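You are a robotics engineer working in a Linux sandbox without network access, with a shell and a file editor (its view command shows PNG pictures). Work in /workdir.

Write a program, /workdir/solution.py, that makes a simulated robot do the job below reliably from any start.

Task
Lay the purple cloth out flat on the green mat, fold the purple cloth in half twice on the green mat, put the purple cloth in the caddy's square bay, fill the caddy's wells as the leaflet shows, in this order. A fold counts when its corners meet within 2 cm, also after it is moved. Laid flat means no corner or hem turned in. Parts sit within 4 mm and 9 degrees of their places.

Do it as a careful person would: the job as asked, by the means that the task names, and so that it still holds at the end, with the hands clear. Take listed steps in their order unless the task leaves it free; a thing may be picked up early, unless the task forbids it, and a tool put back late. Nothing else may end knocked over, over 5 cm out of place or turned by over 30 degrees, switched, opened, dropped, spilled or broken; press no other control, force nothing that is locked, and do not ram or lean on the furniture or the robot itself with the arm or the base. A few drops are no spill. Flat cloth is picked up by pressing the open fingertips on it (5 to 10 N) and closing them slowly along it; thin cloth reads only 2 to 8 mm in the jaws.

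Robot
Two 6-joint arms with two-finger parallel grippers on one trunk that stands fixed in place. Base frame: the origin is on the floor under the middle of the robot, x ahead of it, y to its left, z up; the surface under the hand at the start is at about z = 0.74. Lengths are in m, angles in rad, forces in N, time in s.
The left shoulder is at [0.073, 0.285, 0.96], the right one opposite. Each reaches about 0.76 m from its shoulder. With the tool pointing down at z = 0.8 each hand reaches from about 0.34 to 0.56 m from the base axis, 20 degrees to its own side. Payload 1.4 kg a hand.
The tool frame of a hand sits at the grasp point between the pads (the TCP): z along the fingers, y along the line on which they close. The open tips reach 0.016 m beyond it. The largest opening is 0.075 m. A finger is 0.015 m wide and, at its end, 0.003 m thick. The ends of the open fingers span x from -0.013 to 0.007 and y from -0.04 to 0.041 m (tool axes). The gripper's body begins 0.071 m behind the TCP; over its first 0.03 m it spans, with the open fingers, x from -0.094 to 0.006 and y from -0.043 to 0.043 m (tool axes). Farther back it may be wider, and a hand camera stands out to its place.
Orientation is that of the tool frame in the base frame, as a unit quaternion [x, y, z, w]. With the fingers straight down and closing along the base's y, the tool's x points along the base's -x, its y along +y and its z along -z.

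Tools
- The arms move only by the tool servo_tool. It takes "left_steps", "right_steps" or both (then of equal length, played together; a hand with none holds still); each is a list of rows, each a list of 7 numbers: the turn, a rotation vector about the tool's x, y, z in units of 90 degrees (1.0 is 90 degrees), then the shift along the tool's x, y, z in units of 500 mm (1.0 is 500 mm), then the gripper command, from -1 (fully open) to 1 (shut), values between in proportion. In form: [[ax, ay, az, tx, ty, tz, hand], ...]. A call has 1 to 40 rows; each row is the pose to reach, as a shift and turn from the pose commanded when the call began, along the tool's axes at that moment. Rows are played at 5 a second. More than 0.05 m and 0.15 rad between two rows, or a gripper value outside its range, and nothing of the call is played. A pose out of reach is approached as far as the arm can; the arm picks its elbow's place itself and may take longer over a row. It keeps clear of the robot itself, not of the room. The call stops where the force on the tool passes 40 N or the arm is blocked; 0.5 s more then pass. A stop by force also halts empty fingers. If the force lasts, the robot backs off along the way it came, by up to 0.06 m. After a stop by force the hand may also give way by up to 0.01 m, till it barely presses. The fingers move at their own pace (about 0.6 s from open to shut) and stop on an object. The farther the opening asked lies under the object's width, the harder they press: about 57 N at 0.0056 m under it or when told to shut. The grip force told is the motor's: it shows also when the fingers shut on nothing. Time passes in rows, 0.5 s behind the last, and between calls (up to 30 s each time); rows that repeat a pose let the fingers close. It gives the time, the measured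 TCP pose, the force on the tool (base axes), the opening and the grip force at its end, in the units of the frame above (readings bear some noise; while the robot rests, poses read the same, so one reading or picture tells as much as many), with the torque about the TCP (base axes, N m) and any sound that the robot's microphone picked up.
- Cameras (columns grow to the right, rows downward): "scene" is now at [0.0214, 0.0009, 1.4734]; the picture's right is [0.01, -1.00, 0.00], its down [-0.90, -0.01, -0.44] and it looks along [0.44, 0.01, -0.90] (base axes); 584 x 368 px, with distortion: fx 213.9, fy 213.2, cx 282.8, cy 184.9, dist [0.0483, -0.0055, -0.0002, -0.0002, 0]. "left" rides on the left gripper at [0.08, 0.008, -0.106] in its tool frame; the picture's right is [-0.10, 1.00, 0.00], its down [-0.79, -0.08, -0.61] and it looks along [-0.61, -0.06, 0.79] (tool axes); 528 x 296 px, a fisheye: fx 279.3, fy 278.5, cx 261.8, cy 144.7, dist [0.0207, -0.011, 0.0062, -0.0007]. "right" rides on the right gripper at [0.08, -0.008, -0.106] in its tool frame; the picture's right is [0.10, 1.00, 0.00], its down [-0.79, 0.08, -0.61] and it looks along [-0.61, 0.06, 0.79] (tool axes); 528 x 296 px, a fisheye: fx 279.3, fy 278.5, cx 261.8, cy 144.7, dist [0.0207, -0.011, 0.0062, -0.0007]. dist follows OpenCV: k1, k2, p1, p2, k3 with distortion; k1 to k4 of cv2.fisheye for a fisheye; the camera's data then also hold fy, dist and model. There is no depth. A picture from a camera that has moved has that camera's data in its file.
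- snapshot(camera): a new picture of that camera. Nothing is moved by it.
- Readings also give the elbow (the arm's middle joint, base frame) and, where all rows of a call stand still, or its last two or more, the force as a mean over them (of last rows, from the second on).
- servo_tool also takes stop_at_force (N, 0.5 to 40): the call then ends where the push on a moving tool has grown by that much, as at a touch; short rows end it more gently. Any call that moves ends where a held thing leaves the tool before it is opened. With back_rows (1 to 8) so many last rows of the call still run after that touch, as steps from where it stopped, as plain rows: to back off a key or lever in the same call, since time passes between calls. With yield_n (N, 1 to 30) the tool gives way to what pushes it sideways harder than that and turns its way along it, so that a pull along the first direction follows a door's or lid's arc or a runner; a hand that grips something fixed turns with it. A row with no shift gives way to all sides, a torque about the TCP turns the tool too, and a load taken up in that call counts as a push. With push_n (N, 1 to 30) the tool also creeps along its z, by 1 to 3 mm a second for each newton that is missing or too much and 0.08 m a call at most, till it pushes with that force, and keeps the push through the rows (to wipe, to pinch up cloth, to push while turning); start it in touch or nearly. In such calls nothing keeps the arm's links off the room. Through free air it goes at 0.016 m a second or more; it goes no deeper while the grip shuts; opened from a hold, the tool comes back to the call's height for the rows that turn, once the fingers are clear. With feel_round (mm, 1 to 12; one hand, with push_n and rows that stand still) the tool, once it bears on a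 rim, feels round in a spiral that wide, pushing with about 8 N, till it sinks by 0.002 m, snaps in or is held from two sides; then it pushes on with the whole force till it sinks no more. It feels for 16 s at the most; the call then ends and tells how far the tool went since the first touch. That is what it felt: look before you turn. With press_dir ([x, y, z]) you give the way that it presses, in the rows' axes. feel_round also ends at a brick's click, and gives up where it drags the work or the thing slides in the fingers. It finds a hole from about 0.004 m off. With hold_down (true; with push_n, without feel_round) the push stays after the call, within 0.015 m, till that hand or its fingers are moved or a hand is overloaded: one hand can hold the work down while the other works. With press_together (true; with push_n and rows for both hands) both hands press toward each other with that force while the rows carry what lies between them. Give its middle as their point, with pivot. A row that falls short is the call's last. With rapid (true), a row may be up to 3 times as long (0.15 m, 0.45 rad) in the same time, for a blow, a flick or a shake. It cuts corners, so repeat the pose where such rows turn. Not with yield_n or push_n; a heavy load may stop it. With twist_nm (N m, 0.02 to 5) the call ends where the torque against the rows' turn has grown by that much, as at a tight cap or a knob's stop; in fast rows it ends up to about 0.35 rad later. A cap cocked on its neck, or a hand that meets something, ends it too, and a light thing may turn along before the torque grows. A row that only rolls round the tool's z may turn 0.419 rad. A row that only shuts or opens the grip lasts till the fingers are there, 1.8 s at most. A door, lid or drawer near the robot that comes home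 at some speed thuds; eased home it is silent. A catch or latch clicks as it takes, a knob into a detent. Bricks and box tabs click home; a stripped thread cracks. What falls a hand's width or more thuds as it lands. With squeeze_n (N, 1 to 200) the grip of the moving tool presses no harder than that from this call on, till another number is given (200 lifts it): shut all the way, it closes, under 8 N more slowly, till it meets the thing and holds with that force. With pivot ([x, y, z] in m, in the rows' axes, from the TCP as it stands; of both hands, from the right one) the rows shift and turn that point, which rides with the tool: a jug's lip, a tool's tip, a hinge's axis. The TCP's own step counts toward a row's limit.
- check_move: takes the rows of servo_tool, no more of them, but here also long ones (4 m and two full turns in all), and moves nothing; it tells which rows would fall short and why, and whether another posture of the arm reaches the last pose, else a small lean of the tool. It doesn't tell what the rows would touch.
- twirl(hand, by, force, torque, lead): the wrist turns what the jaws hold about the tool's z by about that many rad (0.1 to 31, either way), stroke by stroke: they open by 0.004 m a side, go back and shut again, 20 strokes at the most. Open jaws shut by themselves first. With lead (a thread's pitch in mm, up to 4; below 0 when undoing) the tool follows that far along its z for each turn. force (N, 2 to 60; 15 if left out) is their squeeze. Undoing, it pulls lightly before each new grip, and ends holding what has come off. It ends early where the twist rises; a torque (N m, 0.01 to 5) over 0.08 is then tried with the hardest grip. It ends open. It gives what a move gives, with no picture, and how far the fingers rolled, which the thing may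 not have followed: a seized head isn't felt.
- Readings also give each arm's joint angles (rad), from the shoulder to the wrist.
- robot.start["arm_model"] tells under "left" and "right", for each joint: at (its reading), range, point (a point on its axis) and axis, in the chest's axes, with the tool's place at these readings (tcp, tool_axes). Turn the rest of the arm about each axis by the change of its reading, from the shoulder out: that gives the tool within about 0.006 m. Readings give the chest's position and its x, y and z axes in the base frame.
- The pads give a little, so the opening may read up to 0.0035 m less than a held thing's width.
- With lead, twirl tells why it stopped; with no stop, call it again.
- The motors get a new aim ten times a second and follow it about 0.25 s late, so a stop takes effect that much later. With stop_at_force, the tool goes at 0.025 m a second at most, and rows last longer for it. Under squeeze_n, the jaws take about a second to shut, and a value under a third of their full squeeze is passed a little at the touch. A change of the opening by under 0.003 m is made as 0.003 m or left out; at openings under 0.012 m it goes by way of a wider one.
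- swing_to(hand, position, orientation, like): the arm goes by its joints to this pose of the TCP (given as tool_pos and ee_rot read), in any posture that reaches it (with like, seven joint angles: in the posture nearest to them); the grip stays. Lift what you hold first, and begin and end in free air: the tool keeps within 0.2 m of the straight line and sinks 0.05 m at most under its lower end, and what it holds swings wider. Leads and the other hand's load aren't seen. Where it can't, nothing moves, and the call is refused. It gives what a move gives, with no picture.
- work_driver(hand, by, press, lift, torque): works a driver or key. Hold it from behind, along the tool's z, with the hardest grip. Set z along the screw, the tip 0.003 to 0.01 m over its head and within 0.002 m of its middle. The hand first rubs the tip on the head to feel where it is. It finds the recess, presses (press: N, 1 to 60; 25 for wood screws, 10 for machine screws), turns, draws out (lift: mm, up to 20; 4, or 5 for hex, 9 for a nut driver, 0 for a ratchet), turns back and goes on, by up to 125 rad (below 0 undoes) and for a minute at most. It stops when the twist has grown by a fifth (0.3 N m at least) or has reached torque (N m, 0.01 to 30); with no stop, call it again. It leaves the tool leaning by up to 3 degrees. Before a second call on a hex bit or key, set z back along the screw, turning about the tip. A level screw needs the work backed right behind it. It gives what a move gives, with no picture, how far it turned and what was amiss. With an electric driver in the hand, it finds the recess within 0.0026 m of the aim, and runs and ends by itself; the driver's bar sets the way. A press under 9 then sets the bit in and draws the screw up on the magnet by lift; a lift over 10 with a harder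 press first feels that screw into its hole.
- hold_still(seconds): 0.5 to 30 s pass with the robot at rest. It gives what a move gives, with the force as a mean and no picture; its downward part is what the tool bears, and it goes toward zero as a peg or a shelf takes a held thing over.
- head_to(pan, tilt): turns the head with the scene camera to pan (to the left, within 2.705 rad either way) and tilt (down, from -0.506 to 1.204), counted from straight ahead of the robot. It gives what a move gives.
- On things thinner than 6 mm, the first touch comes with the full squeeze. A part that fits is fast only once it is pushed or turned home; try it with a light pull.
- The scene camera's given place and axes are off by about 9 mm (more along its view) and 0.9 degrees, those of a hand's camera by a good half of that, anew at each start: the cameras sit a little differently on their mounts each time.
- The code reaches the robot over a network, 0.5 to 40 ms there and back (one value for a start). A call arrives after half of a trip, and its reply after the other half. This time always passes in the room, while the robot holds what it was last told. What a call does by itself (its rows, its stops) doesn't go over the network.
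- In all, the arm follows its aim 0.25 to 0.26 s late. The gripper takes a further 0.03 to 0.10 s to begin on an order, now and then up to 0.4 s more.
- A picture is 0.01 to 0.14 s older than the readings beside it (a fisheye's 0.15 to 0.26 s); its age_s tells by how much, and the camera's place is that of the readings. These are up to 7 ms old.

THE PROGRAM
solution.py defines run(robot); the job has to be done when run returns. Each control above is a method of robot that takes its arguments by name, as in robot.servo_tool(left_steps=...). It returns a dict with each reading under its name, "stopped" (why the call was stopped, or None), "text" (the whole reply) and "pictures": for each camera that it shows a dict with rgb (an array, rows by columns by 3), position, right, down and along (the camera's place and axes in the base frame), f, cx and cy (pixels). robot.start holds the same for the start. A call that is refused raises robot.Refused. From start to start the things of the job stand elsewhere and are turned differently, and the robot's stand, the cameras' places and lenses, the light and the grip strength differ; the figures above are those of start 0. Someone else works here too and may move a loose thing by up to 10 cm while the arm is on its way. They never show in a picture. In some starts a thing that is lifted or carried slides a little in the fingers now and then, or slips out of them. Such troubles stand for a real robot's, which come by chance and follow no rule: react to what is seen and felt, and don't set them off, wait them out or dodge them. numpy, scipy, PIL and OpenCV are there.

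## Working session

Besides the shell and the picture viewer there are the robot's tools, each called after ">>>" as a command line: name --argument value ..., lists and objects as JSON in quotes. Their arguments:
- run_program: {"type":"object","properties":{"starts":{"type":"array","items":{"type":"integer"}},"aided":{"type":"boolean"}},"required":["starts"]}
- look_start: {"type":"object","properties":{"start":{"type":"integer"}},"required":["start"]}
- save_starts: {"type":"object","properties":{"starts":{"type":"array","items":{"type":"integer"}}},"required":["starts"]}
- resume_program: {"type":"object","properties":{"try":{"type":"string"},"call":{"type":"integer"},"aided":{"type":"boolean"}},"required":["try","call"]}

Start 0 reads:
t: 0.0
left_tool_pos: [0.2747, -0.0062, 0.961]
left_ee_rot: [0.003, 1.0, -0.003, 0.006]
left_force: [0.5, 0.0, 0.2]
left_wrist_torque: [-0.01, -0.03, -0.03]
left_gripper_width: 0.0749
left_finger_force: 0.0
left_joint angles: [0.873, 0.497, 0.0, 1.274, 1.358, 1.578, 0.867]
left_elbow: [0.154, 0.1882, 1.1921]
right_tool_pos: [0.2877, -0.2693, 1.0028]
right_ee_rot: [0.0, 1.0, 0.004, 0.0]
right_force: [0.1, 0.6, -0.3]
right_wrist_torque: [-0.04, 0.01, 0.0]
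right_gripper_width: 0.0749
right_finger_force: 0.0
right_joint angles: [0.108, 0.005, 0.0, 1.73, 1.405, 1.564, 0.108]
right_elbow: [0.0811, -0.2981, 1.2239]
chest position: [0.0, 0.0, 0.9597]
chest axes: [[1.0, 0.0, 0.0], [0.0, 1.0, 0.0], [0.0, 0.0, 1.0]]
head pan, tilt: [0.012, 1.119]
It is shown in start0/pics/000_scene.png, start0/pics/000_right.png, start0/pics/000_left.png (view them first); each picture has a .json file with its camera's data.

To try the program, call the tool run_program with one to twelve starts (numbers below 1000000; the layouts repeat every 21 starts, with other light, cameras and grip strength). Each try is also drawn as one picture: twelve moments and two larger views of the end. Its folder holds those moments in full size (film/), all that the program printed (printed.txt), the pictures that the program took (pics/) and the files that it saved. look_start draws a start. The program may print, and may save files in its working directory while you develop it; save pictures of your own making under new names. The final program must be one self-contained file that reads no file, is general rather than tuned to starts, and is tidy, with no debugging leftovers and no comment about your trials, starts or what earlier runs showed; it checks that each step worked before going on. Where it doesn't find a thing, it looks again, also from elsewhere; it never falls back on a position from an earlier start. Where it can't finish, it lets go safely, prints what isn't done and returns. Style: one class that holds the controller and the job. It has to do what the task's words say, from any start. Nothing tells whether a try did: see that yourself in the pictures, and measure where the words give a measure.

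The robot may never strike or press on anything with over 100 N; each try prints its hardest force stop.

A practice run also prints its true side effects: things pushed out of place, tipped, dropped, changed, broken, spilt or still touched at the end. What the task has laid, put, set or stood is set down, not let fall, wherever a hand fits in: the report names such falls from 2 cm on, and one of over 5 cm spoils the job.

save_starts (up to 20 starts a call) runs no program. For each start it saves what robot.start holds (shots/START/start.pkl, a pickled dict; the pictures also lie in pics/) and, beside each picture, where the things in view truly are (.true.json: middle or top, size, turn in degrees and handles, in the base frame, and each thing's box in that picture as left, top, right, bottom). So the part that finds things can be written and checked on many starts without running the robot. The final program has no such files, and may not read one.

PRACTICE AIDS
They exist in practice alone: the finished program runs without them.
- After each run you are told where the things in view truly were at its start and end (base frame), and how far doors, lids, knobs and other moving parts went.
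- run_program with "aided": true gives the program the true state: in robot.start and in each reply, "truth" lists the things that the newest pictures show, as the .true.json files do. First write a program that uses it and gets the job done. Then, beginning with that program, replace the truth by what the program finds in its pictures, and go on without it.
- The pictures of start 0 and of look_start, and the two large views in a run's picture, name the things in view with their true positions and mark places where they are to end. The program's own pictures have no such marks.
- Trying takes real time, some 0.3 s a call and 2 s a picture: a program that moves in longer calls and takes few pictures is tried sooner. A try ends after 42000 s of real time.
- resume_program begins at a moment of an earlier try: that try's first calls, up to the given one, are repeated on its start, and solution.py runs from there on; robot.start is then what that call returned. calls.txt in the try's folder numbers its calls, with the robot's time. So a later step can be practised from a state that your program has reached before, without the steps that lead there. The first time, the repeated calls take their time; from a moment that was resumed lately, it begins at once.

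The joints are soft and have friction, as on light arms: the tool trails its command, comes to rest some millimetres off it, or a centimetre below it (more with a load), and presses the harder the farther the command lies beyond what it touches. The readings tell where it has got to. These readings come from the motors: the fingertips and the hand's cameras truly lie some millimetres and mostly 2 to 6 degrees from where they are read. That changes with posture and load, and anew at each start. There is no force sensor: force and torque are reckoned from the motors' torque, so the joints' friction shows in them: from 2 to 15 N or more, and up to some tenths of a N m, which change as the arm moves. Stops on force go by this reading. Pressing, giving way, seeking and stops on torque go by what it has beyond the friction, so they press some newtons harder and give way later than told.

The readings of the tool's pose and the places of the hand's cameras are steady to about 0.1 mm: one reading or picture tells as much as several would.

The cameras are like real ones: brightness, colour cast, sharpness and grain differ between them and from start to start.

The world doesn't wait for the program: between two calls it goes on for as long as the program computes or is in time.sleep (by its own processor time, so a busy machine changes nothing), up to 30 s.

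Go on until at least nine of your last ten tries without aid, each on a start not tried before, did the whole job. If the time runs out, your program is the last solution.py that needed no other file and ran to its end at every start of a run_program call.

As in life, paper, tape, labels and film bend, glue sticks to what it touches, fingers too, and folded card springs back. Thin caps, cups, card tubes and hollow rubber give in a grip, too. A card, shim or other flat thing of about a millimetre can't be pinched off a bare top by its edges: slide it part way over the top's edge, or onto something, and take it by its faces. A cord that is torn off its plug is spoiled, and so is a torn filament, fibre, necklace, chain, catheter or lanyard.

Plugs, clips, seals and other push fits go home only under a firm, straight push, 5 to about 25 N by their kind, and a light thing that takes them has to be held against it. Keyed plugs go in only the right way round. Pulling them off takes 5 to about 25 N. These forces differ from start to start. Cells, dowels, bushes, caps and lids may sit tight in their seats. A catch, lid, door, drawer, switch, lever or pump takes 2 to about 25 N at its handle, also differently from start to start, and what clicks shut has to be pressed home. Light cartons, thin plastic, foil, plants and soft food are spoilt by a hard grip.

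```bash
cd /workdir; ls -laR . | head -50; for f in start0/pics/*.json; do echo $f; cat $f; echo; done; nproc; python3 -V
```

```text
.:
total 16
drwxr-xr-x  4 agent agent 4096 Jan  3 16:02 .
drwxr-xr-x 22 root  root  4096 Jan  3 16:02 ..
drwxr-xr-x  2 agent agent 4096 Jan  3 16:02 pics
drwxr-xr-x  3 agent agent 4096 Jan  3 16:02 start0

./pics:
total 8
drwxr-xr-x 2 agent agent 4096 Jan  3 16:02 .
drwxr-xr-x 4 agent agent 4096 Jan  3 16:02 ..

./start0:
total 12
drwxr-xr-x 3 agent agent 4096 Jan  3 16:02 .
drwxr-xr-x 4 agent agent 4096 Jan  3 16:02 ..
drwxr-xr-x 2 agent agent 4096 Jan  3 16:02 pics

./start0/pics:
total 780
drwxr-xr-x 2 agent agent   4096 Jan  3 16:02 .
drwxr-xr-x 3 agent agent   4096 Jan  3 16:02 ..
-rw-r--r-- 1 agent agent    274 Jan  1  1970 000_left.json
-rw-r--r-- 1 agent agent 251516 Jan  1  1970 000_left.png
-rw-r--r-- 1 agent agent    272 Jan  1  1970 000_right.json
-rw-r--r-- 1 agent agent 236221 Jan  1  1970 000_right.png
-rw-r--r-- 1 agent agent    277 Jan  1  1970 000_scene.json
-rw-r--r-- 1 agent agent 284292 Jan  1  1970 000_scene.png
start0/pics/000_left.json
{"position": [0.1939, 0.0031, 1.0661], "right": [0.1016, 0.9948, -0.003], "down": [0.7789, -0.0777, 0.6223], "along": [0.6189, -0.0656, -0.7828], "f": 279.3, "cx": 261.8, "cy": 144.7, "fy": 278.5, "dist": [0.0207, -0.011, 0.0062, -0.0007], "model": "fisheye", "age_s": 0.21}
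start0/pics/000_right.json
{"position": [0.2081, -0.2786, 1.1073], "right": [-0.099, 0.995, 0.0075], "down": [0.786, 0.0735, 0.6138], "along": [0.6102, 0.0666, -0.7894], "f": 279.3, "cx": 261.8, "cy": 144.7, "fy": 278.5, "dist": [0.0207, -0.011, 0.0062, -0.0007], "model": "fisheye", "age_s": 0.211}
start0/pics/000_scene.json
{"position": [0.0214, 0.0009, 1.4734], "right": [0.0123, -0.9999, 0.0], "down": [-0.8995, -0.011, -0.4368], "along": [0.4368, 0.0054, -0.8996], "f": 213.9, "cx": 282.8, "cy": 184.9, "fy": 213.2, "dist": [0.0483, -0.0055, -0.0002, -0.0002, 0], "model": "radial", "age_s": 0.104}
2
Python 3.13.15
```

View /workdir/start0/pics/000_scene.png

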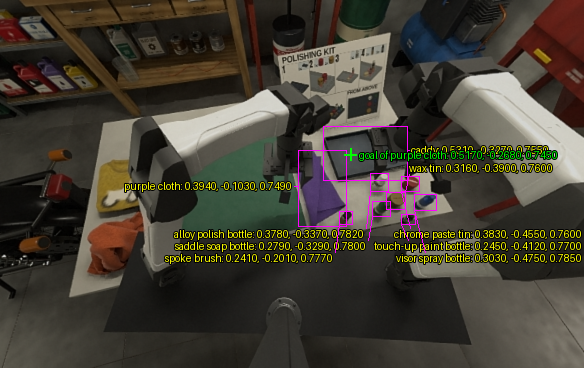

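View /workdir/start0/pics/000_right.png

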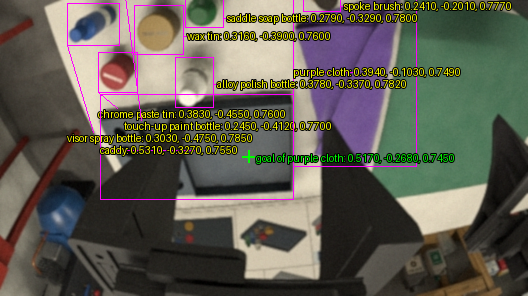

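View /workdir/start0/pics/000_left.png

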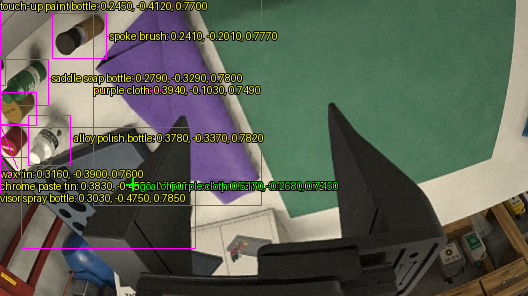

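>>> save_starts --starts '[0,1,2,3,4,5,6,7,8,9,10,11,12,13,14,15,16,17,18,19]'

```text
shots/0: start.pkl, pics/000_scene.true.json, pics/000_right.true.json, pics/000_left.true.json
shots/1: start.pkl, pics/000_scene.true.json, pics/000_right.true.json, pics/000_left.true.json
shots/2: start.pkl, pics/000_scene.true.json, pics/000_right.true.json, pics/000_left.true.json
shots/3: start.pkl, pics/000_scene.true.json, pics/000_right.true.json, pics/000_left.true.json
shots/4: start.pkl, pics/000_scene.true.json, pics/000_right.true.json, pics/000_left.true.json
shots/5: start.pkl, pics/000_scene.true.json, pics/000_right.true.json, pics/000_left.true.json
shots/6: start.pkl, pics/000_scene.true.json, pics/000_right.true.json, pics/000_left.true.json
shots/7: start.pkl, pics/000_scene.true.json, pics/000_right.true.json, pics/000_left.true.json
shots/8: start.pkl, pics/000_scene.true.json, pics/000_right.true.json, pics/000_left.true.json
shots/9: start.pkl, pics/000_scene.true.json, pics/000_right.true.json, pics/000_left.true.json
shots/10: start.pkl, pics/000_scene.true.json, pics/000_right.true.json, pics/000_left.true.json
shots/11: start.pkl, pics/000_scene.true.json, pics/000_right.true.json, pics/000_left.true.json
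shots/12: start.pkl, pics/000_scene.true.json, pics/000_right.true.json, pics/000_left.true.json
shots/13: start.pkl, pics/000_scene.true.json, pics/000_right.true.json, pics/000_left.true.json
shots/14: start.pkl, pics/000_scene.true.json, pics/000_right.true.json, pics/000_left.true.json
shots/15: start.pkl, pics/000_scene.true.json, pics/000_right.true.json, pics/000_left.true.json
shots/16: start.pkl, pics/000_scene.true.json, pics/000_right.true.json, pics/000_left.true.json
shots/17: start.pkl, pics/000_scene.true.json, pics/000_right.true.json, pics/000_left.true.json
shots/18: start.pkl, pics/000_scene.true.json, pics/000_right.true.json, pics/000_left.true.json
shots/19: start.pkl, pics/000_scene.true.json, pics/000_right.true.json, pics/000_left.true.json
```

>>> look_start --start 1

```text
t: 0.0
left_tool_pos: [0.2698, -0.0391, 0.9624]
left_ee_rot: [0.002, 1.0, -0.009, -0.001]
left_force: [-0.4, 0.6, 0.9]
left_wrist_torque: [0.01, 0.01, -0.02]
left_gripper_width: 0.075
left_finger_force: 0.0
left_joint angles: [0.925, 0.602, 0.0, 1.108, 1.417, 1.56, 0.92]
left_elbow: [0.1618, 0.165, 1.177]
right_tool_pos: [0.1574, -0.5488, 1.0007]
right_ee_rot: [0.003, 1.0, -0.004, -0.007]
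right_force: [-0.1, -0.1, -0.6]
right_wrist_torque: [0.04, 0.0, 0.0]
right_gripper_width: 0.075
right_finger_force: 0.1
right_joint angles: [-1.045, 0.056, 0.0, 1.688, 1.398, 1.587, -1.042]
right_elbow: [0.0779, -0.33, 1.2241]
chest position: [-0.0, -0.0, 0.9599]
chest axes: [[1.0, 0.0001, 0.0], [-0.0001, 1.0, 0.0], [0.0, 0.0, 1.0]]
head pan, tilt: [-0.4, 1.115]
pictures: runs/002_start1/pics/000_scene.png, runs/002_start1/pics/000_right.png, runs/002_start1/pics/000_left.png
```

```bash
cd /workdir; ls shots/0 shots/0/pics; cat shots/0/pics/000_scene.true.json; echo; cat shots/1/pics/000_scene.true.json; python3 -c "
import pickle
s=pickle.load(open('shots/0/start.pkl','rb'))
for k,v in s.items():
    if k=='pictures':
        for c,p in v.items(): print(c,{a:(b if a!='rgb' else b.shape) for a,b in p.items()})
    else: print(k,':',v)
"
```

```text
shots/0:
pics
start.pkl

shots/0/pics:
000_left.json
000_left.png
000_left.true.json
000_right.json
000_right.png
000_right.true.json
000_scene.json
000_scene.png
000_scene.true.json
{"time_s": 0.0, "things": [{"name": "purple cloth", "centre": [0.394, -0.103, 0.749], "corners": [[0.549, -0.03, 0.743], [0.212, -0.091, 0.758], [0.295, -0.214, 0.753], [0.562, -0.09, 0.743]], "top_z": 0.766, "own_corners": [[0.497, -0.137, 0.762], [0.211, -0.103, 0.766], [0.267, -0.099, 0.748], [0.549, -0.03, 0.743]], "lies_open": 0.43, "box": [298, 150, 346, 226]}, {"name": "green mat", "top": [0.376, 0.191, 0.741], "size": [0.44, 0.44], "yaw": -77.0}, {"name": "caddy's square bay", "top": [0.517, -0.268, 0.745], "size": [0.185, 0.185], "yaw": -77.0}, {"name": "wax tin", "centre": [0.316, -0.39, 0.76], "size": [0.05, 0.05, 0.04], "yaw": 96.0, "tilt": 0, "foot_top_z": [0.74, 0.78], "box": [386, 192, 405, 209]}, {"name": "chrome paste tin", "centre":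 [0.383, -0.455, 0.76], "size": [0.044, 0.044, 0.04], "yaw": -109.0, "tilt": 0, "foot_top_z": [0.74, 0.78], "box": [401, 176, 419, 191]}, {"name": "alloy polish bottle", "centre": [0.378, -0.337, 0.782], "size": [0.038, 0.038, 0.085], "yaw": -143.0, "tilt": 0, "foot_top_z": [0.74, 0.825], "box": [370, 173, 388, 191]}, {"name": "touch-up paint bottle", "centre": [0.245, -0.412, 0.77], "size": [0.022, 0.022, 0.06], "yaw": -130.0, "tilt": 0, "foot_top_z": [0.74, 0.8], "box": [401, 214, 415, 224]}, {"name": "visor spray bottle", "centre": [0.303, -0.475, 0.785], "size": [0.03, 0.03, 0.09], "yaw": 6.0, "tilt": 0, "foot_top_z": [0.74, 0.83], "box": [414, 194, 436, 210]}, {"name": "saddle soap bottle", "centre": [0.279, -0.329, 0.78], "size": [0.034, 0.034, 0.08], "yaw": 141.0, "tilt": 0, "foot_top_z": [0.74, 0.82], "box": [372, 201, 390, 216]}, {"name": "spoke brush", "centre": [0.241, -0.201, 0.777], "size": [0.026, 0.026, 0.075], "yaw": -31.0, "tilt": 0, "foot_top_z": [0.74, 0.815], "box": [339, 211, 352, 224]}, {"name": "caddy", "centre": [0.531, -0.327, 0.755], "size": [0.315, 0.193, 0.03], "yaw": -77.0, "tilt": 0, "foot_top_z": [0.74, 0.77], "box": [323, 126, 407, 180]}]}
{"time_s": 0.0, "things": [{"name": "purple cloth", "centre": [0.424, -0.207, 0.749], "corners": [[0.587, -0.154, 0.743], [0.245, -0.173, 0.758], [0.312, -0.305, 0.753], [0.593, -0.215, 0.743]], "top_z": 0.766, "own_corners": [[0.522, -0.254, 0.762], [0.242, -0.185, 0.766], [0.299, -0.187, 0.748], [0.587, -0.154, 0.743]], "lies_open": 0.43, "box": [256, 116, 338, 216]}, {"name": "green mat", "top": [0.443, 0.087, 0.741], "size": [0.44, 0.44], "yaw": -84.0}, {"name": "caddy's square bay", "top": [0.526, -0.386, 0.745], "size": [0.185, 0.185], "yaw": -84.0}, {"name": "wax tin", "centre": [0.265, -0.42, 0.76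], "size": [0.05, 0.05, 0.04], "yaw": 27.0, "tilt": 0, "foot_top_z": [0.74, 0.78], "box": [372, 167, 394, 189]}, {"name": "chrome paste tin", "centre": [0.364, -0.424, 0.76], "size": [0.044, 0.044, 0.04], "yaw": 151.0, "tilt": 0, "foot_top_z": [0.74, 0.78], "box": [358, 141, 376, 159]}, {"name": "alloy polish bottle", "centre": [0.278, -0.541, 0.782], "size": [0.038, 0.038, 0.085], "yaw": 158.0, "tilt": 0, "foot_top_z": [0.74, 0.825], "box": [408, 145, 432, 169]}, {"name": "touch-up paint bottle", "centre": [0.348, -0.5, 0.77], "size": [0.022, 0.022, 0.06], "yaw": -160.0, "tilt": 0, "foot_top_z": [0.74, 0.8], "box": [385, 137, 398, 153]}, {"name": "visor spray bottle", "centre": [0.312, -0.651, 0.785], "size": [0.03, 0.03, 0.09], "yaw": 33.0, "tilt": 0, "foot_top_z": [0.74, 0.83], "box": [434, 122, 459, 147]}, {"name": "saddle soap bottle", "centre": [0.374, -0.335, 0.78], "size": [0.034, 0.034, 0.08], "yaw": 28.0, "tilt": 0, "foot_top_z": [0.74, 0.82], "box": [331, 143, 346, 166]}, {"name": "spoke brush", "centre": [0.405, -0.608, 0.777], "size": [0.026, 0.026, 0.075], "yaw": 71.0, "tilt": 0, "foot_top_z": [0.74, 0.815], "box": [406, 105, 425, 128]}]}stopped : None
text : t: 0.0
left_tool_pos: [0.2747, -0.0062, 0.961]
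left_ee_rot: [0.003, 1.0, -0.003, 0.006]
left_force: [0.5, 0.0, 0.2]
left_wrist_torque: [-0.01, -0.03, -0.03]
left_gripper_width: 0.0749
left_finger_force: 0.0
left_joint angles: [0.873, 0.497, 0.0, 1.274, 1.358, 1.578, 0.867]
left_elbow: [0.154, 0.1882, 1.1921]
right_tool_pos: [0.2877, -0.2693, 1.0028]
right_ee_rot: [0.0, 1.0, 0.004, 0.0]
right_force: [0.1, 0.6, -0.3]
right_wrist_torque: [-0.04, 0.01, 0.0]
right_gripper_width: 0.0749
right_finger_force: 0.0
right_joint angles: [0.108, 0.005, 0.0, 1.73, 1.405, 1.564, 0.108]
right_elbow: [0.0811, -0.2981, 1.2239]
chest position: [0.0, 0.0, 0.9597]
chest axes: [[1.0, 0.0, 0.0], [0.0, 1.0, 0.0], [0.0, 0.0, 1.0]]
head pan, tilt: [0.012, 1.119]
t : 0.0
left_tool_pos : [0.2747, -0.0062, 0.961]
left_ee_rot : [0.003, 1.0, -0.003, 0.006]
left_force : [0.5, 0.0, 0.2]
left_wrist_torque : [-0.01, -0.03, -0.03]
left_gripper_width : 0.0749
left_finger_force : 0.0
left_joint angles : [0.873, 0.497, 0.0, 1.274, 1.358, 1.578, 0.867]
left_elbow : [0.154, 0.1882, 1.1921]
right_tool_pos : [0.2877, -0.2693, 1.0028]
right_ee_rot : [0.0, 1.0, 0.004, 0.0]
right_force : [0.1, 0.6, -0.3]
right_wrist_torque : [-0.04, 0.01, 0.0]
right_gripper_width : 0.0749
right_finger_force : 0.0
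right_joint angles : [0.108, 0.005, 0.0, 1.73, 1.405, 1.564, 0.108]
right_elbow : [0.0811, -0.2981, 1.2239]
chest position : [0.0, 0.0, 0.9597]
chest axes : [[1.0, 0.0, 0.0], [0.0, 1.0, 0.0], [0.0, 0.0, 1.0]]
head pan, tilt : [0.012, 1.119]
scene {'position': array([2.1400e-02, 9.0000e-04, 1.4734e+00]), 'right': array([ 0.0123, -0.9999,  0.    ]), 'down': array([-0.8995, -0.011 , -0.4368]), 'along': array([ 0.4368,  0.0054, -0.8996]), 'f': 213.9, 'cx': 282.8, 'cy': 184.9, 'fy': 213.2, 'dist': array([ 0.0483, -0.0055, -0.0002, -0.0002,  0.    ]), 'model': 'radial', 'age_s': 0.104, 'rgb': (368, 584, 3)}
right {'position': array([ 0.2081, -0.2786,  1.1073]), 'right': array([-0.099 ,  0.995 ,  0.0075]), 'down': array([0.786 , 0.0735, 0.6138]), 'along': array([ 0.6102,  0.0666, -0.7894]), 'f': 279.3, 'cx': 261.8, 'cy': 144.7, 'fy': 278.5, 'dist': array([ 0.0207, -0.011 ,  0.0062, -0.0007]), 'model': 'fisheye', 'age_s': 0.211, 'rgb': (296, 528, 3)}
left {'position': array([0.1939, 0.0031, 1.0661]), 'right': array([ 0.1016,  0.9948, -0.003 ]), 'down': array([ 0.7789, -0.0777,  0.6223]), 'along': array([ 0.6189, -0.0656, -0.7828]), 'f': 279.3, 'cx': 261.8, 'cy': 144.7, 'fy': 278.5, 'dist': array([ 0.0207, -0.011 ,  0.0062, -0.0007]), 'model': 'fisheye', 'age_s': 0.21, 'rgb': (296, 528, 3)}
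arm_model : {'left': {'at': [0.87214, 0.49794, 0.0, 1.27392, 1.35856, 1.5769, 0.8676], 'range': [[-2.58309, 3.01942], [-1.53589, 2.05949], [0.0, 0.0], [0.03491, 3.05433], [-1.53589, 1.53589], [0.03491, 3.10669], [-2.05949, 2.05949]], 'point': [[0.06, 0.3, -0.0409], [0.0728, 0.2847, 0.0], [0.0728, 0.2847, 0.0], [0.1539, 0.1881, 0.2319], [0.316, -0.0049, 0.2418], [0.342, -0.0357, 0.1682], [0.317, -0.0057, 0.1325]], 'axis': [[0.0, 0.0, -1.0], [0.7657, 0.6432, 0.0], [0.0, 0.0, 0.0], [0.7657, 0.6432, 0.0], [0.7657, 0.6432, 0.0], [0.6431, -0.7657, 0.0112], [-0.0119, 0.0046, 0.9999]], 'slides': [False, False, False, False, False, False, False], 'tcp': [0.2746, -0.0061, 0.001], 'tool_axes': [[-0.9999, 0.0045, -0.0119], [0.0046, 1.0, -0.0045], [0.0119, -0.0046, -0.9999]]}, 'right': {'at': [0.10804, 0.00524, 0.0, 1.72962, 1.40516, 1.56399, 0.10734], 'range': [[-2.58309, 3.01942], [-1.53589, 2.05949], [0.0, 0.0], [0.03491, 3.05433], [-1.53589, 1.53589], [0.03491, 3.10669], [-2.05949, 2.05949]], 'point': [[0.06, -0.3, -0.0409], [0.0799, -0.2978, 0.0], [0.0799, -0.2978, 0.0], [0.0813, -0.2977, 0.264], [0.3313, -0.2705, 0.2832], [0.3707, -0.2663, 0.2092], [0.3315, -0.2703, 0.1739]], 'axis': [[0.0, 0.0, 1.0], [-0.1079, 0.9942, 0.0], [0.0, 0.0, 0.0], [-0.1079, 0.9942, 0.0], [-0.1079, 0.9942, 0.0], [-0.9942, -0.1079, -0.0016], [0.0009, 0.0069, -1.0]], 'slides': [False, False, False, False, False, False, False], 'tcp': [0.2876, -0.2694, 0.0428], 'tool_axes': [[-1.0, -0.0007, -0.0009], [-0.0007, 1.0, 0.0069], [0.0009, 0.0069, -1.0]]}}
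```

```bash
cd /workdir; mkdir -p dev view; cat > dev/mont.py <<'E'
import sys,cv2,numpy as np
def mont(ims,cols,out,scale=1):
    ims=[cv2.resize(i,None,fx=scale,fy=scale,interpolation=cv2.INTER_CUBIC) for i in ims]
    h=max(i.shape[0] for i in ims); w=max(i.shape[1] for i in ims)
    rows=(len(ims)+cols-1)//cols
    M=np.zeros((rows*h,cols*w,3),np.uint8)
    for k,i in enumerate(ims):
        M[k//cols*h:k//cols*h+i.shape[0],k%cols*w:k%cols*w+i.shape[1]]=i
    cv2.imwrite(out,M)
if __name__=='__main__':
    out,cols,scale=sys.argv[1],int(sys.argv[2]),float(sys.argv[3])
    ims=[]
    for f in sys.argv[4:]:
        i=cv2.imread(f); cv2.putText(i,f.split('/')[-1][:-4] if 'shots' not in f else f.split('/')[1],(2,12),0,0.45,(0,255,255),1); ims.append(i)
    mont(ims,cols,out,scale)
E
python3 dev/mont.py view/a.png 3 1 shots/{0,1,2,3,4,5,6,7,8,9,10,11}/pics/000_scene.png
python3 - <<'E'
import json
for s in range(20):
    t=json.load(open(f'/workdir/shots/{s}/pics/000_scene.true.json'))['things']
    print(s,[ (x['name'],x.get('centre',x.get('top')),x.get('size'),x.get('yaw'),x.get('lies_open')) for x in t if 'cloth' in x['name'] or 'mat' in x['name'] or 'caddy' in x['name']], len(t))
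E
```

```text
0 [('purple cloth', [0.394, -0.103, 0.749], None, None, 0.43), ('green mat', [0.376, 0.191, 0.741], [0.44, 0.44], -77.0, None), ("caddy's square bay", [0.517, -0.268, 0.745], [0.185, 0.185], -77.0, None), ('caddy', [0.531, -0.327, 0.755], [0.315, 0.193, 0.03], -77.0, None)] 11
1 [('purple cloth', [0.424, -0.207, 0.749], None, None, 0.43), ('green mat', [0.443, 0.087, 0.741], [0.44, 0.44], -84.0, None), ("caddy's square bay", [0.526, -0.386, 0.745], [0.185, 0.185], -84.0, None)] 10
2 [('purple cloth', [0.501, 0.01, 0.749], None, None, 0.43), ('green mat', [0.548, 0.301, 0.741], [0.44, 0.44], -89.0, None), ("caddy's square bay", [0.585, -0.177, 0.745], [0.185, 0.185], -89.0, None), ('caddy', [0.586, -0.238, 0.755], [0.315, 0.193, 0.03], -89.0, None)] 11
3 [('purple cloth', [0.547, 0.027, 0.749], None, None, 0.43), ('green mat', [0.633, 0.309, 0.741], [0.44, 0.44], -97.0, None), ("caddy's square bay", [0.605, -0.17, 0.745], [0.185, 0.185], -97.0, None), ('caddy', [0.598, -0.231, 0.755], [0.315, 0.193, 0.03], -97.0, None)] 11
4 [('purple cloth', [0.485, 0.067, 0.749], None, None, 0.43), ('green mat', [0.604, 0.336, 0.741], [0.44, 0.44], -104.0, None), ("caddy's square bay", [0.519, -0.136, 0.745], [0.185, 0.185], -104.0, None), ('caddy', [0.504, -0.195, 0.755], [0.315, 0.193, 0.03], -104.0, None)] 11
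5 [('purple cloth', [0.496, 0.03, 0.749], None, None, 0.43), ('green mat', [0.483, 0.324, 0.741], [0.44, 0.44], -77.0, None), ("caddy's square bay", [0.617, -0.136, 0.745], [0.185, 0.185], -77.0, None)] 10
6 [('purple cloth', [0.402, -0.211, 0.749], None, None, 0.43), ('green mat', [0.465, 0.076, 0.741], [0.44, 0.44], -92.0, None), ("caddy's square bay", [0.475, -0.403, 0.745], [0.185, 0.185], -92.0, None), ('caddy', [0.473, -0.464, 0.755], [0.315, 0.193, 0.03], -92.0, None)] 11
7 [('purple cloth', [0.459, 0.081, 0.749], None, None, 0.43), ('green mat', [0.442, 0.375, 0.741], [0.44, 0.44], -77.0, None), ("caddy's square bay", [0.582, -0.084, 0.745], [0.185, 0.185], -77.0, None), ('caddy', [0.596, -0.143, 0.755], [0.315, 0.193, 0.03], -77.0, None)] 11
8 [('purple cloth', [0.429, 0.107, 0.749], None, None, 0.43), ('green mat', [0.495, 0.394, 0.741], [0.44, 0.44], -93.0, None), ("caddy's square bay", [0.5, -0.085, 0.745], [0.185, 0.185], -93.0, None), ('caddy', [0.496, -0.146, 0.755], [0.315, 0.193, 0.03], -93.0, None)] 11
9 [('purple cloth', [0.444, 0.077, 0.749], None, None, 0.43), ('green mat', [0.335, 0.351, 0.741], [0.44, 0.44], -58.0, None), ("caddy's square bay", [0.612, -0.041, 0.745], [0.185, 0.185], -58.0, None)] 10
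10 [('purple cloth', [0.482, 0.069, 0.749], None, None, 0.43), ('green mat', [0.548, 0.356, 0.741], [0.44, 0.44], -93.0, None), ("caddy's square bay", [0.554, -0.123, 0.745], [0.185, 0.185], -93.0, None), ('caddy', [0.551, -0.184, 0.755], [0.315, 0.193, 0.03], -93.0, None)] 12
11 [('purple cloth', [0.531, -0.209, 0.749], None, None, 0.43), ('green mat', [0.549, 0.085, 0.741], [0.44, 0.44], -83.0, None), ("caddy's square bay", [0.633, -0.387, 0.745], [0.185, 0.185], -83.0, None)] 10
12 [('purple cloth', [0.425, -0.22, 0.749], None, None, 0.43), ('green mat', [0.481, 0.069, 0.741], [0.44, 0.44], -91.0, None), ("caddy's square bay", [0.502, -0.41, 0.745], [0.185, 0.185], -91.0, None), ('caddy', [0.501, -0.471, 0.755], [0.315, 0.193, 0.03], -91.0, None)] 11
13 [('purple cloth', [0.466, -0.227, 0.749], None, None, 0.42), ('green mat', [0.499, 0.062, 0.741], [0.44, 0.44], -82.0, None), ("caddy's square bay", [0.593, -0.408, 0.745], [0.185, 0.185], -82.0, None)] 10
14 [('purple cloth', [0.511, 0.047, 0.749], None, None, 0.43), ('green mat', [0.557, 0.338, 0.741], [0.44, 0.44], -89.0, None), ("caddy's square bay", [0.596, -0.14, 0.745], [0.185, 0.185], -89.0, None), ('caddy', [0.597, -0.201, 0.755], [0.315, 0.193, 0.03], -89.0, None)] 11
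15 [('purple cloth', [0.52, 0.054, 0.749], None, None, 0.43), ('green mat', [0.606, 0.336, 0.741], [0.44, 0.44], -97.0, None), ("caddy's square bay", [0.577, -0.143, 0.745], [0.185, 0.185], -97.0, None), ('caddy', [0.57, -0.203, 0.755], [0.315, 0.193, 0.03], -97.0, None)] 11
16 [('purple cloth', [0.491, -0.181, 0.749], None, None, 0.43), ('green mat', [0.507, 0.113, 0.741], [0.44, 0.44], -83.0, None), ("caddy's square bay", [0.595, -0.359, 0.745], [0.185, 0.185], -83.0, None)] 10
17 [('purple cloth', [0.489, 0.094, 0.749], None, None, 0.43), ('green mat', [0.574, 0.376, 0.741], [0.44, 0.44], -97.0, None), ("caddy's square bay", [0.547, -0.103, 0.745], [0.185, 0.185], -97.0, None)] 10
18 [('purple cloth', [0.41, -0.176, 0.749], None, None, 0.43), ('green mat', [0.439, 0.117, 0.741], [0.44, 0.44], -85.0, None), ("caddy's square bay", [0.506, -0.357, 0.745], [0.185, 0.185], -85.0, None), ('caddy', [0.511, -0.418, 0.755], [0.315, 0.193, 0.03], -85.0, None)] 11
19 [('purple cloth', [0.477, 0.059, 0.749], None, None, 0.43), ('green mat', [0.352, 0.326, 0.741], [0.44, 0.44], -55.0, None), ("caddy's square bay", [0.651, -0.049, 0.745], [0.185, 0.185], -55.0, None)] 10
```

View /workdir/view/a.png

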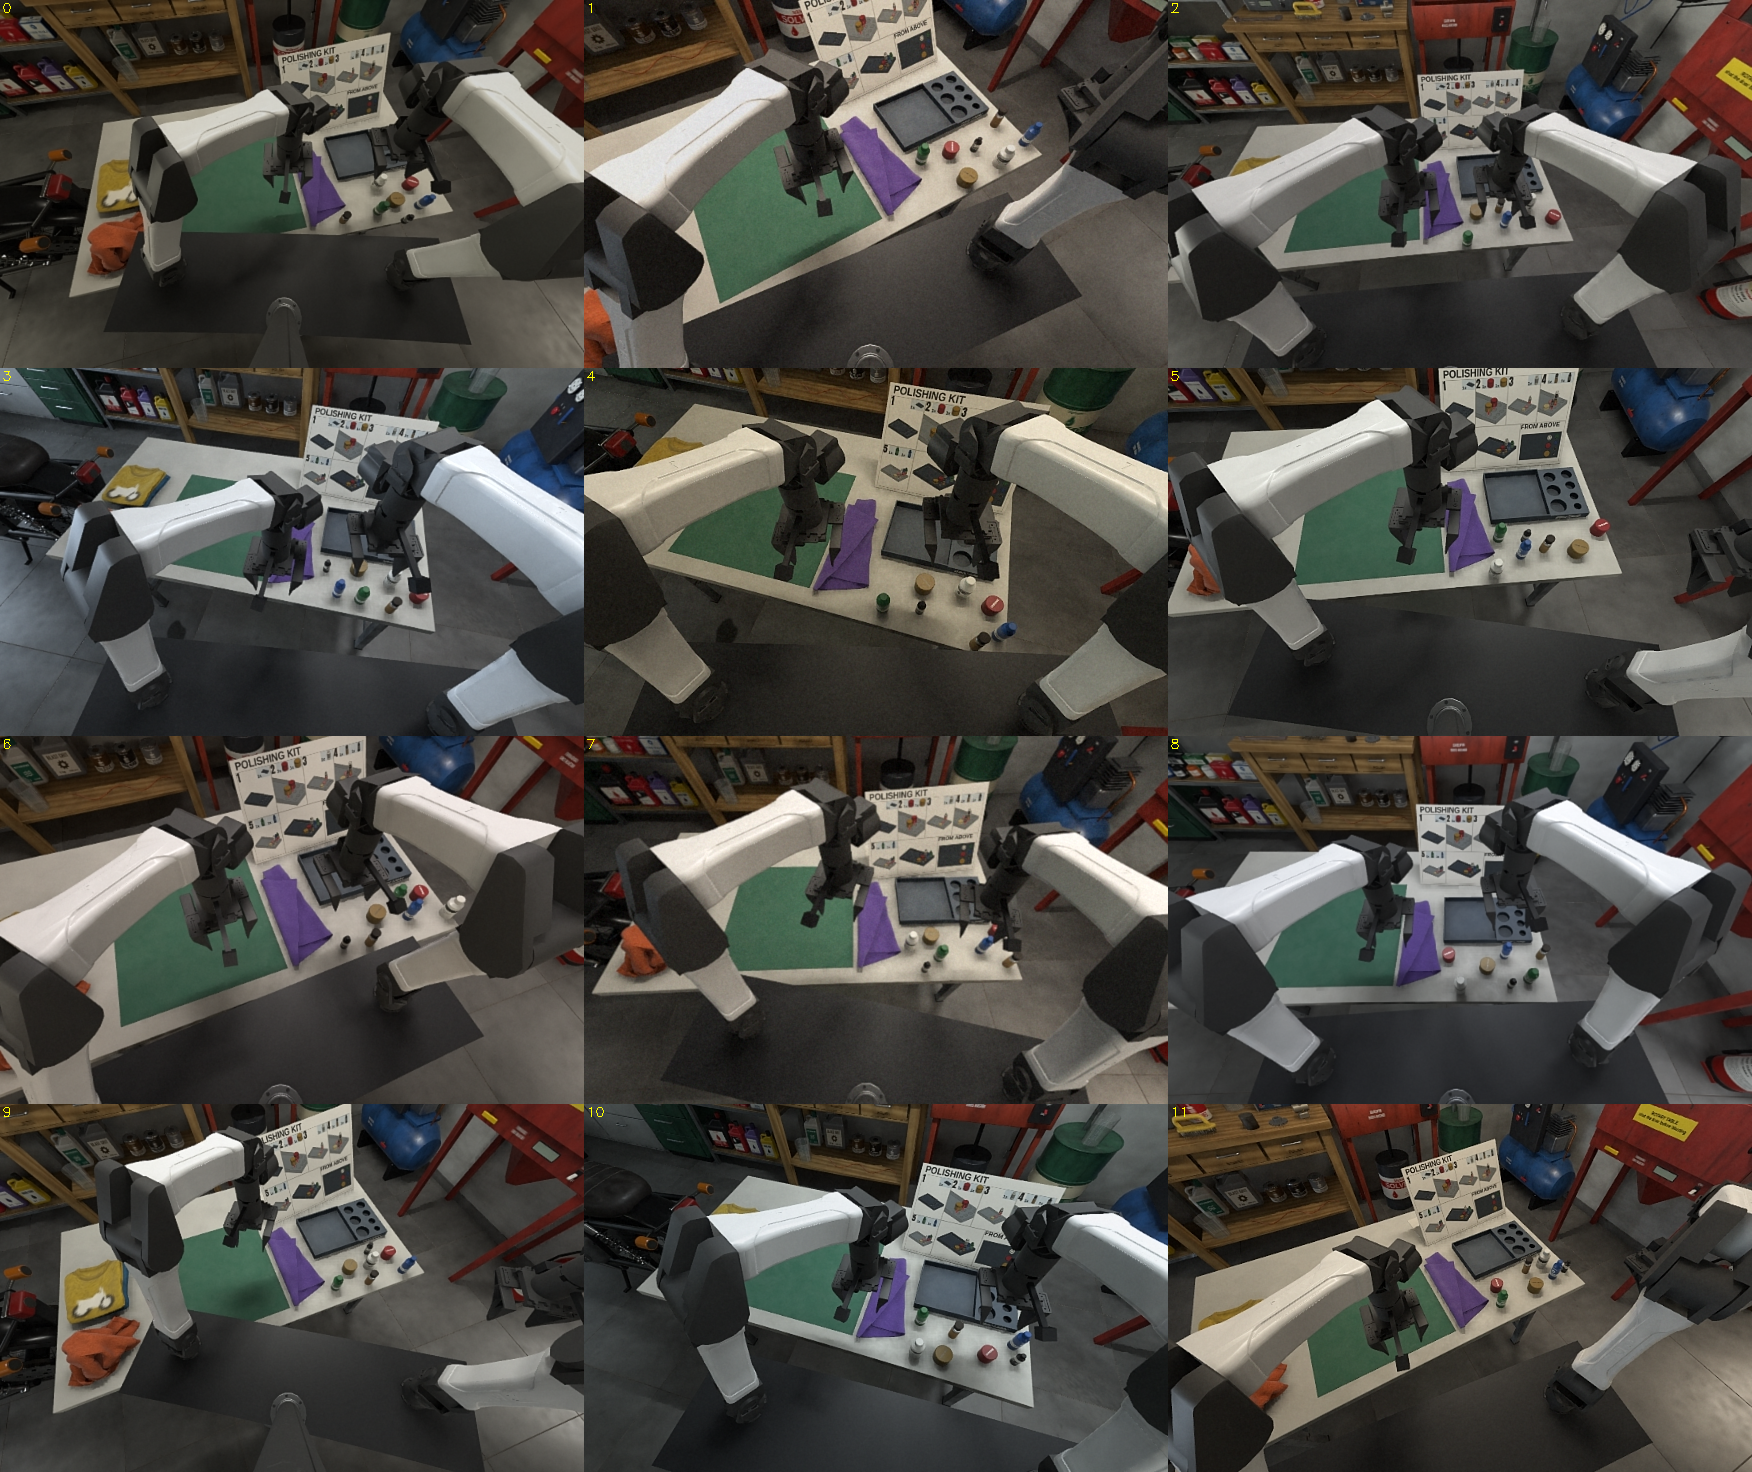

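```bash
cd /workdir; python3 - <<'E'
import cv2,sys
sys.path.insert(0,'dev')
from mont import mont
a=cv2.imread('shots/5/pics/000_scene.png')[0:230,260:480]
b=cv2.imread('shots/1/pics/000_scene.png')[0:230,230:470]
mont([a,b],2,'view/a.png',4)
E
python3 dev/mont.py view/b.png 3 1 shots/{0,1,2,3,4,5}/pics/000_{left,right}.png
cat shots/10/pics/000_scene.true.json | python3 -m json.tool --compact | tr '{' '\n' | cut -c1-250
python3 - <<'E'
import json,numpy as np
for s in range(20):
    t={x['name']:x for x in json.load(open(f'/workdir/shots/{s}/pics/000_scene.true.json'))['things']}
    m=t['green mat'];a=np.radians(m['yaw']+90);R=np.array([[np.cos(a),np.sin(a)],[-np.sin(a),np.cos(a)]])
    L=lambda p:np.round(R@(np.array(p[:2])-m['top'][:2]),3).tolist()
    c=t['purple cloth']
    print(s,m['top'],m['yaw']+90,L(t["caddy's square bay"]['top']),L(c['centre']),[L(p) for p in c['own_corners']])
E
```

```text
"time_s":0.0,"things":[
"name":"purple cloth","centre":[0.482,0.069,0.749],"corners":[[0.652,0.096,0.743],[0.311,0.131,0.758],[0.356,-0.01,0.753],[0.648,0.034,0.743]],"top_z":0.766,"own_corners":[[0.571,0.008,0.762],[0.306,0.12,0.766],[0.362,0.109,0.748],[0.652,0.096,0.743]
"name":"green mat","top":[0.548,0.356,0.741],"size":[0.44,0.44],"yaw":-93.0},
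"name":"caddy's square bay","top":[0.554,-0.123,0.745],"size":[0.185,0.185],"yaw":-93.0},
"name":"wax tin","centre":[0.314,-0.125,0.76],"size":[0.05,0.05,0.04],"yaw":-27.0,"tilt":0,"foot_top_z":[0.74,0.78],"box":[349,241,369,262]},
"name":"chrome paste tin","centre":[0.35,-0.248,0.76],"size":[0.044,0.044,0.04],"yaw":-39.0,"tilt":0,"foot_top_z":[0.74,0.78],"box":[393,240,414,260]},
"name":"alloy polish bottle","centre":[0.312,-0.05,0.782],"size":[0.038,0.038,0.085],"yaw":32.0,"tilt":0,"foot_top_z":[0.74,0.825],"box":[325,234,341,254]},
"name":"touch-up paint bottle","centre":[0.354,-0.328,0.77],"size":[0.022,0.022,0.06],"yaw":153.0,"tilt":0,"foot_top_z":[0.74,0.8],"box":[425,249,443,262]},
"name":"visor spray bottle","centre":[0.404,-0.327,0.785],"size":[0.03,0.03,0.09],"yaw":-62.0,"tilt":0,"foot_top_z":[0.74,0.83],"box":[423,227,448,247]},
"name":"saddle soap bottle","centre":[0.417,-0.05,0.78],"size":[0.034,0.034,0.08],"yaw":150.0,"tilt":0,"foot_top_z":[0.74,0.82],"box":[330,203,344,222]},
"name":"spoke brush","centre":[0.394,-0.154,0.777],"size":[0.026,0.026,0.075],"yaw":117.0,"tilt":0,"foot_top_z":[0.74,0.815],"box":[364,217,380,235]},
"name":"caddy","centre":[0.551,-0.184,0.755],"size":[0.315,0.193,0.03],"yaw":-93.0,"tilt":0,"foot_top_z":[0.74,0.77],"box":[329,155,434,229]},
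"name":"polishing kit leaflet","centre":[0.779,-0.16,0.873],"size":[0.42,0.193,0.265],"yaw":-96.0,"tilt":0,"foot_top_z":[0.74,1.005],"box":[317,56,483,166]}]}
0 [0.376, 0.191, 0.741] 13.0 [0.034, -0.479] [-0.049, -0.291] [[0.044, -0.347], [-0.227, -0.249], [-0.171, -0.258], [0.119, -0.254]]
1 [0.443, 0.087, 0.741] 6.0 [0.033, -0.479] [-0.05, -0.29] [[0.043, -0.347], [-0.228, -0.249], [-0.172, -0.257], [0.118, -0.255]]
2 [0.548, 0.301, 0.741] 1.0 [0.029, -0.479] [-0.052, -0.29] [[0.04, -0.347], [-0.23, -0.247], [-0.174, -0.256], [0.116, -0.255]]
3 [0.633, 0.309, 0.741] -7.0 [0.031, -0.479] [-0.051, -0.29] [[0.041, -0.348], [-0.23, -0.248], [-0.173, -0.257], [0.117, -0.256]]
4 [0.604, 0.336, 0.741] -14.0 [0.032, -0.479] [-0.05, -0.29] [[0.042, -0.346], [-0.229, -0.248], [-0.172, -0.256], [0.117, -0.254]]
5 [0.483, 0.324, 0.741] 13.0 [0.027, -0.478] [-0.053, -0.289] [[0.038, -0.346], [-0.231, -0.245], [-0.176, -0.254], [0.115, -0.255]]
6 [0.465, 0.076, 0.741] -2.0 [0.027, -0.478] [-0.053, -0.289] [[0.038, -0.347], [-0.232, -0.245], [-0.175, -0.254], [0.115, -0.255]]
7 [0.442, 0.375, 0.741] 13.0 [0.033, -0.479] [-0.05, -0.29] [[0.043, -0.347], [-0.228, -0.249], [-0.172, -0.257], [0.118, -0.254]]
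8 [0.495, 0.394, 0.741] -3.0 [0.03, -0.478] [-0.051, -0.29] [[0.04, -0.346], [-0.229, -0.247], [-0.174, -0.255], [0.117, -0.255]]
9 [0.335, 0.351, 0.741] 32.0 [0.027, -0.479] [-0.053, -0.29] [[0.039, -0.347], [-0.231, -0.246], [-0.175, -0.255], [0.115, -0.256]]
10 [0.548, 0.356, 0.741] -3.0 [0.031, -0.478] [-0.051, -0.29] [[0.041, -0.346], [-0.229, -0.248], [-0.173, -0.256], [0.117, -0.254]]
11 [0.549, 0.085, 0.741] 7.0 [0.026, -0.479] [-0.054, -0.29] [[0.037, -0.347], [-0.232, -0.246], [-0.176, -0.254], [0.114, -0.256]]
12 [0.481, 0.069, 0.741] -1.0 [0.029, -0.479] [-0.051, -0.29] [[0.04, -0.347], [-0.23, -0.247], [-0.174, -0.256], [0.116, -0.255]]
13 [0.499, 0.062, 0.741] 8.0 [0.028, -0.479] [-0.073, -0.282] [[0.019, -0.339], [-0.251, -0.239], [-0.194, -0.247], [0.095, -0.248]]
14 [0.557, 0.338, 0.741] 1.0 [0.031, -0.479] [-0.051, -0.29] [[0.041, -0.347], [-0.229, -0.248], [-0.173, -0.256], [0.117, -0.255]]
15 [0.606, 0.336, 0.741] -7.0 [0.03, -0.479] [-0.051, -0.29] [[0.041, -0.347], [-0.23, -0.248], [-0.174, -0.256], [0.116, -0.255]]
16 [0.507, 0.113, 0.741] 7.0 [0.03, -0.479] [-0.052, -0.29] [[0.04, -0.346], [-0.23, -0.247], [-0.173, -0.256], [0.117, -0.255]]
17 [0.574, 0.376, 0.741] -7.0 [0.032, -0.479] [-0.05, -0.29] [[0.042, -0.347], [-0.228, -0.249], [-0.173, -0.257], [0.117, -0.255]]
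18 [0.439, 0.117, 0.741] 5.0 [0.025, -0.478] [-0.054, -0.289] [[0.037, -0.347], [-0.232, -0.245], [-0.176, -0.254], [0.114, -0.256]]
19 [0.352, 0.326, 0.741] 35.0 [0.03, -0.479] [-0.051, -0.29] [[0.04, -0.347], [-0.23, -0.248], [-0.174, -0.257], [0.117, -0.255]]
```

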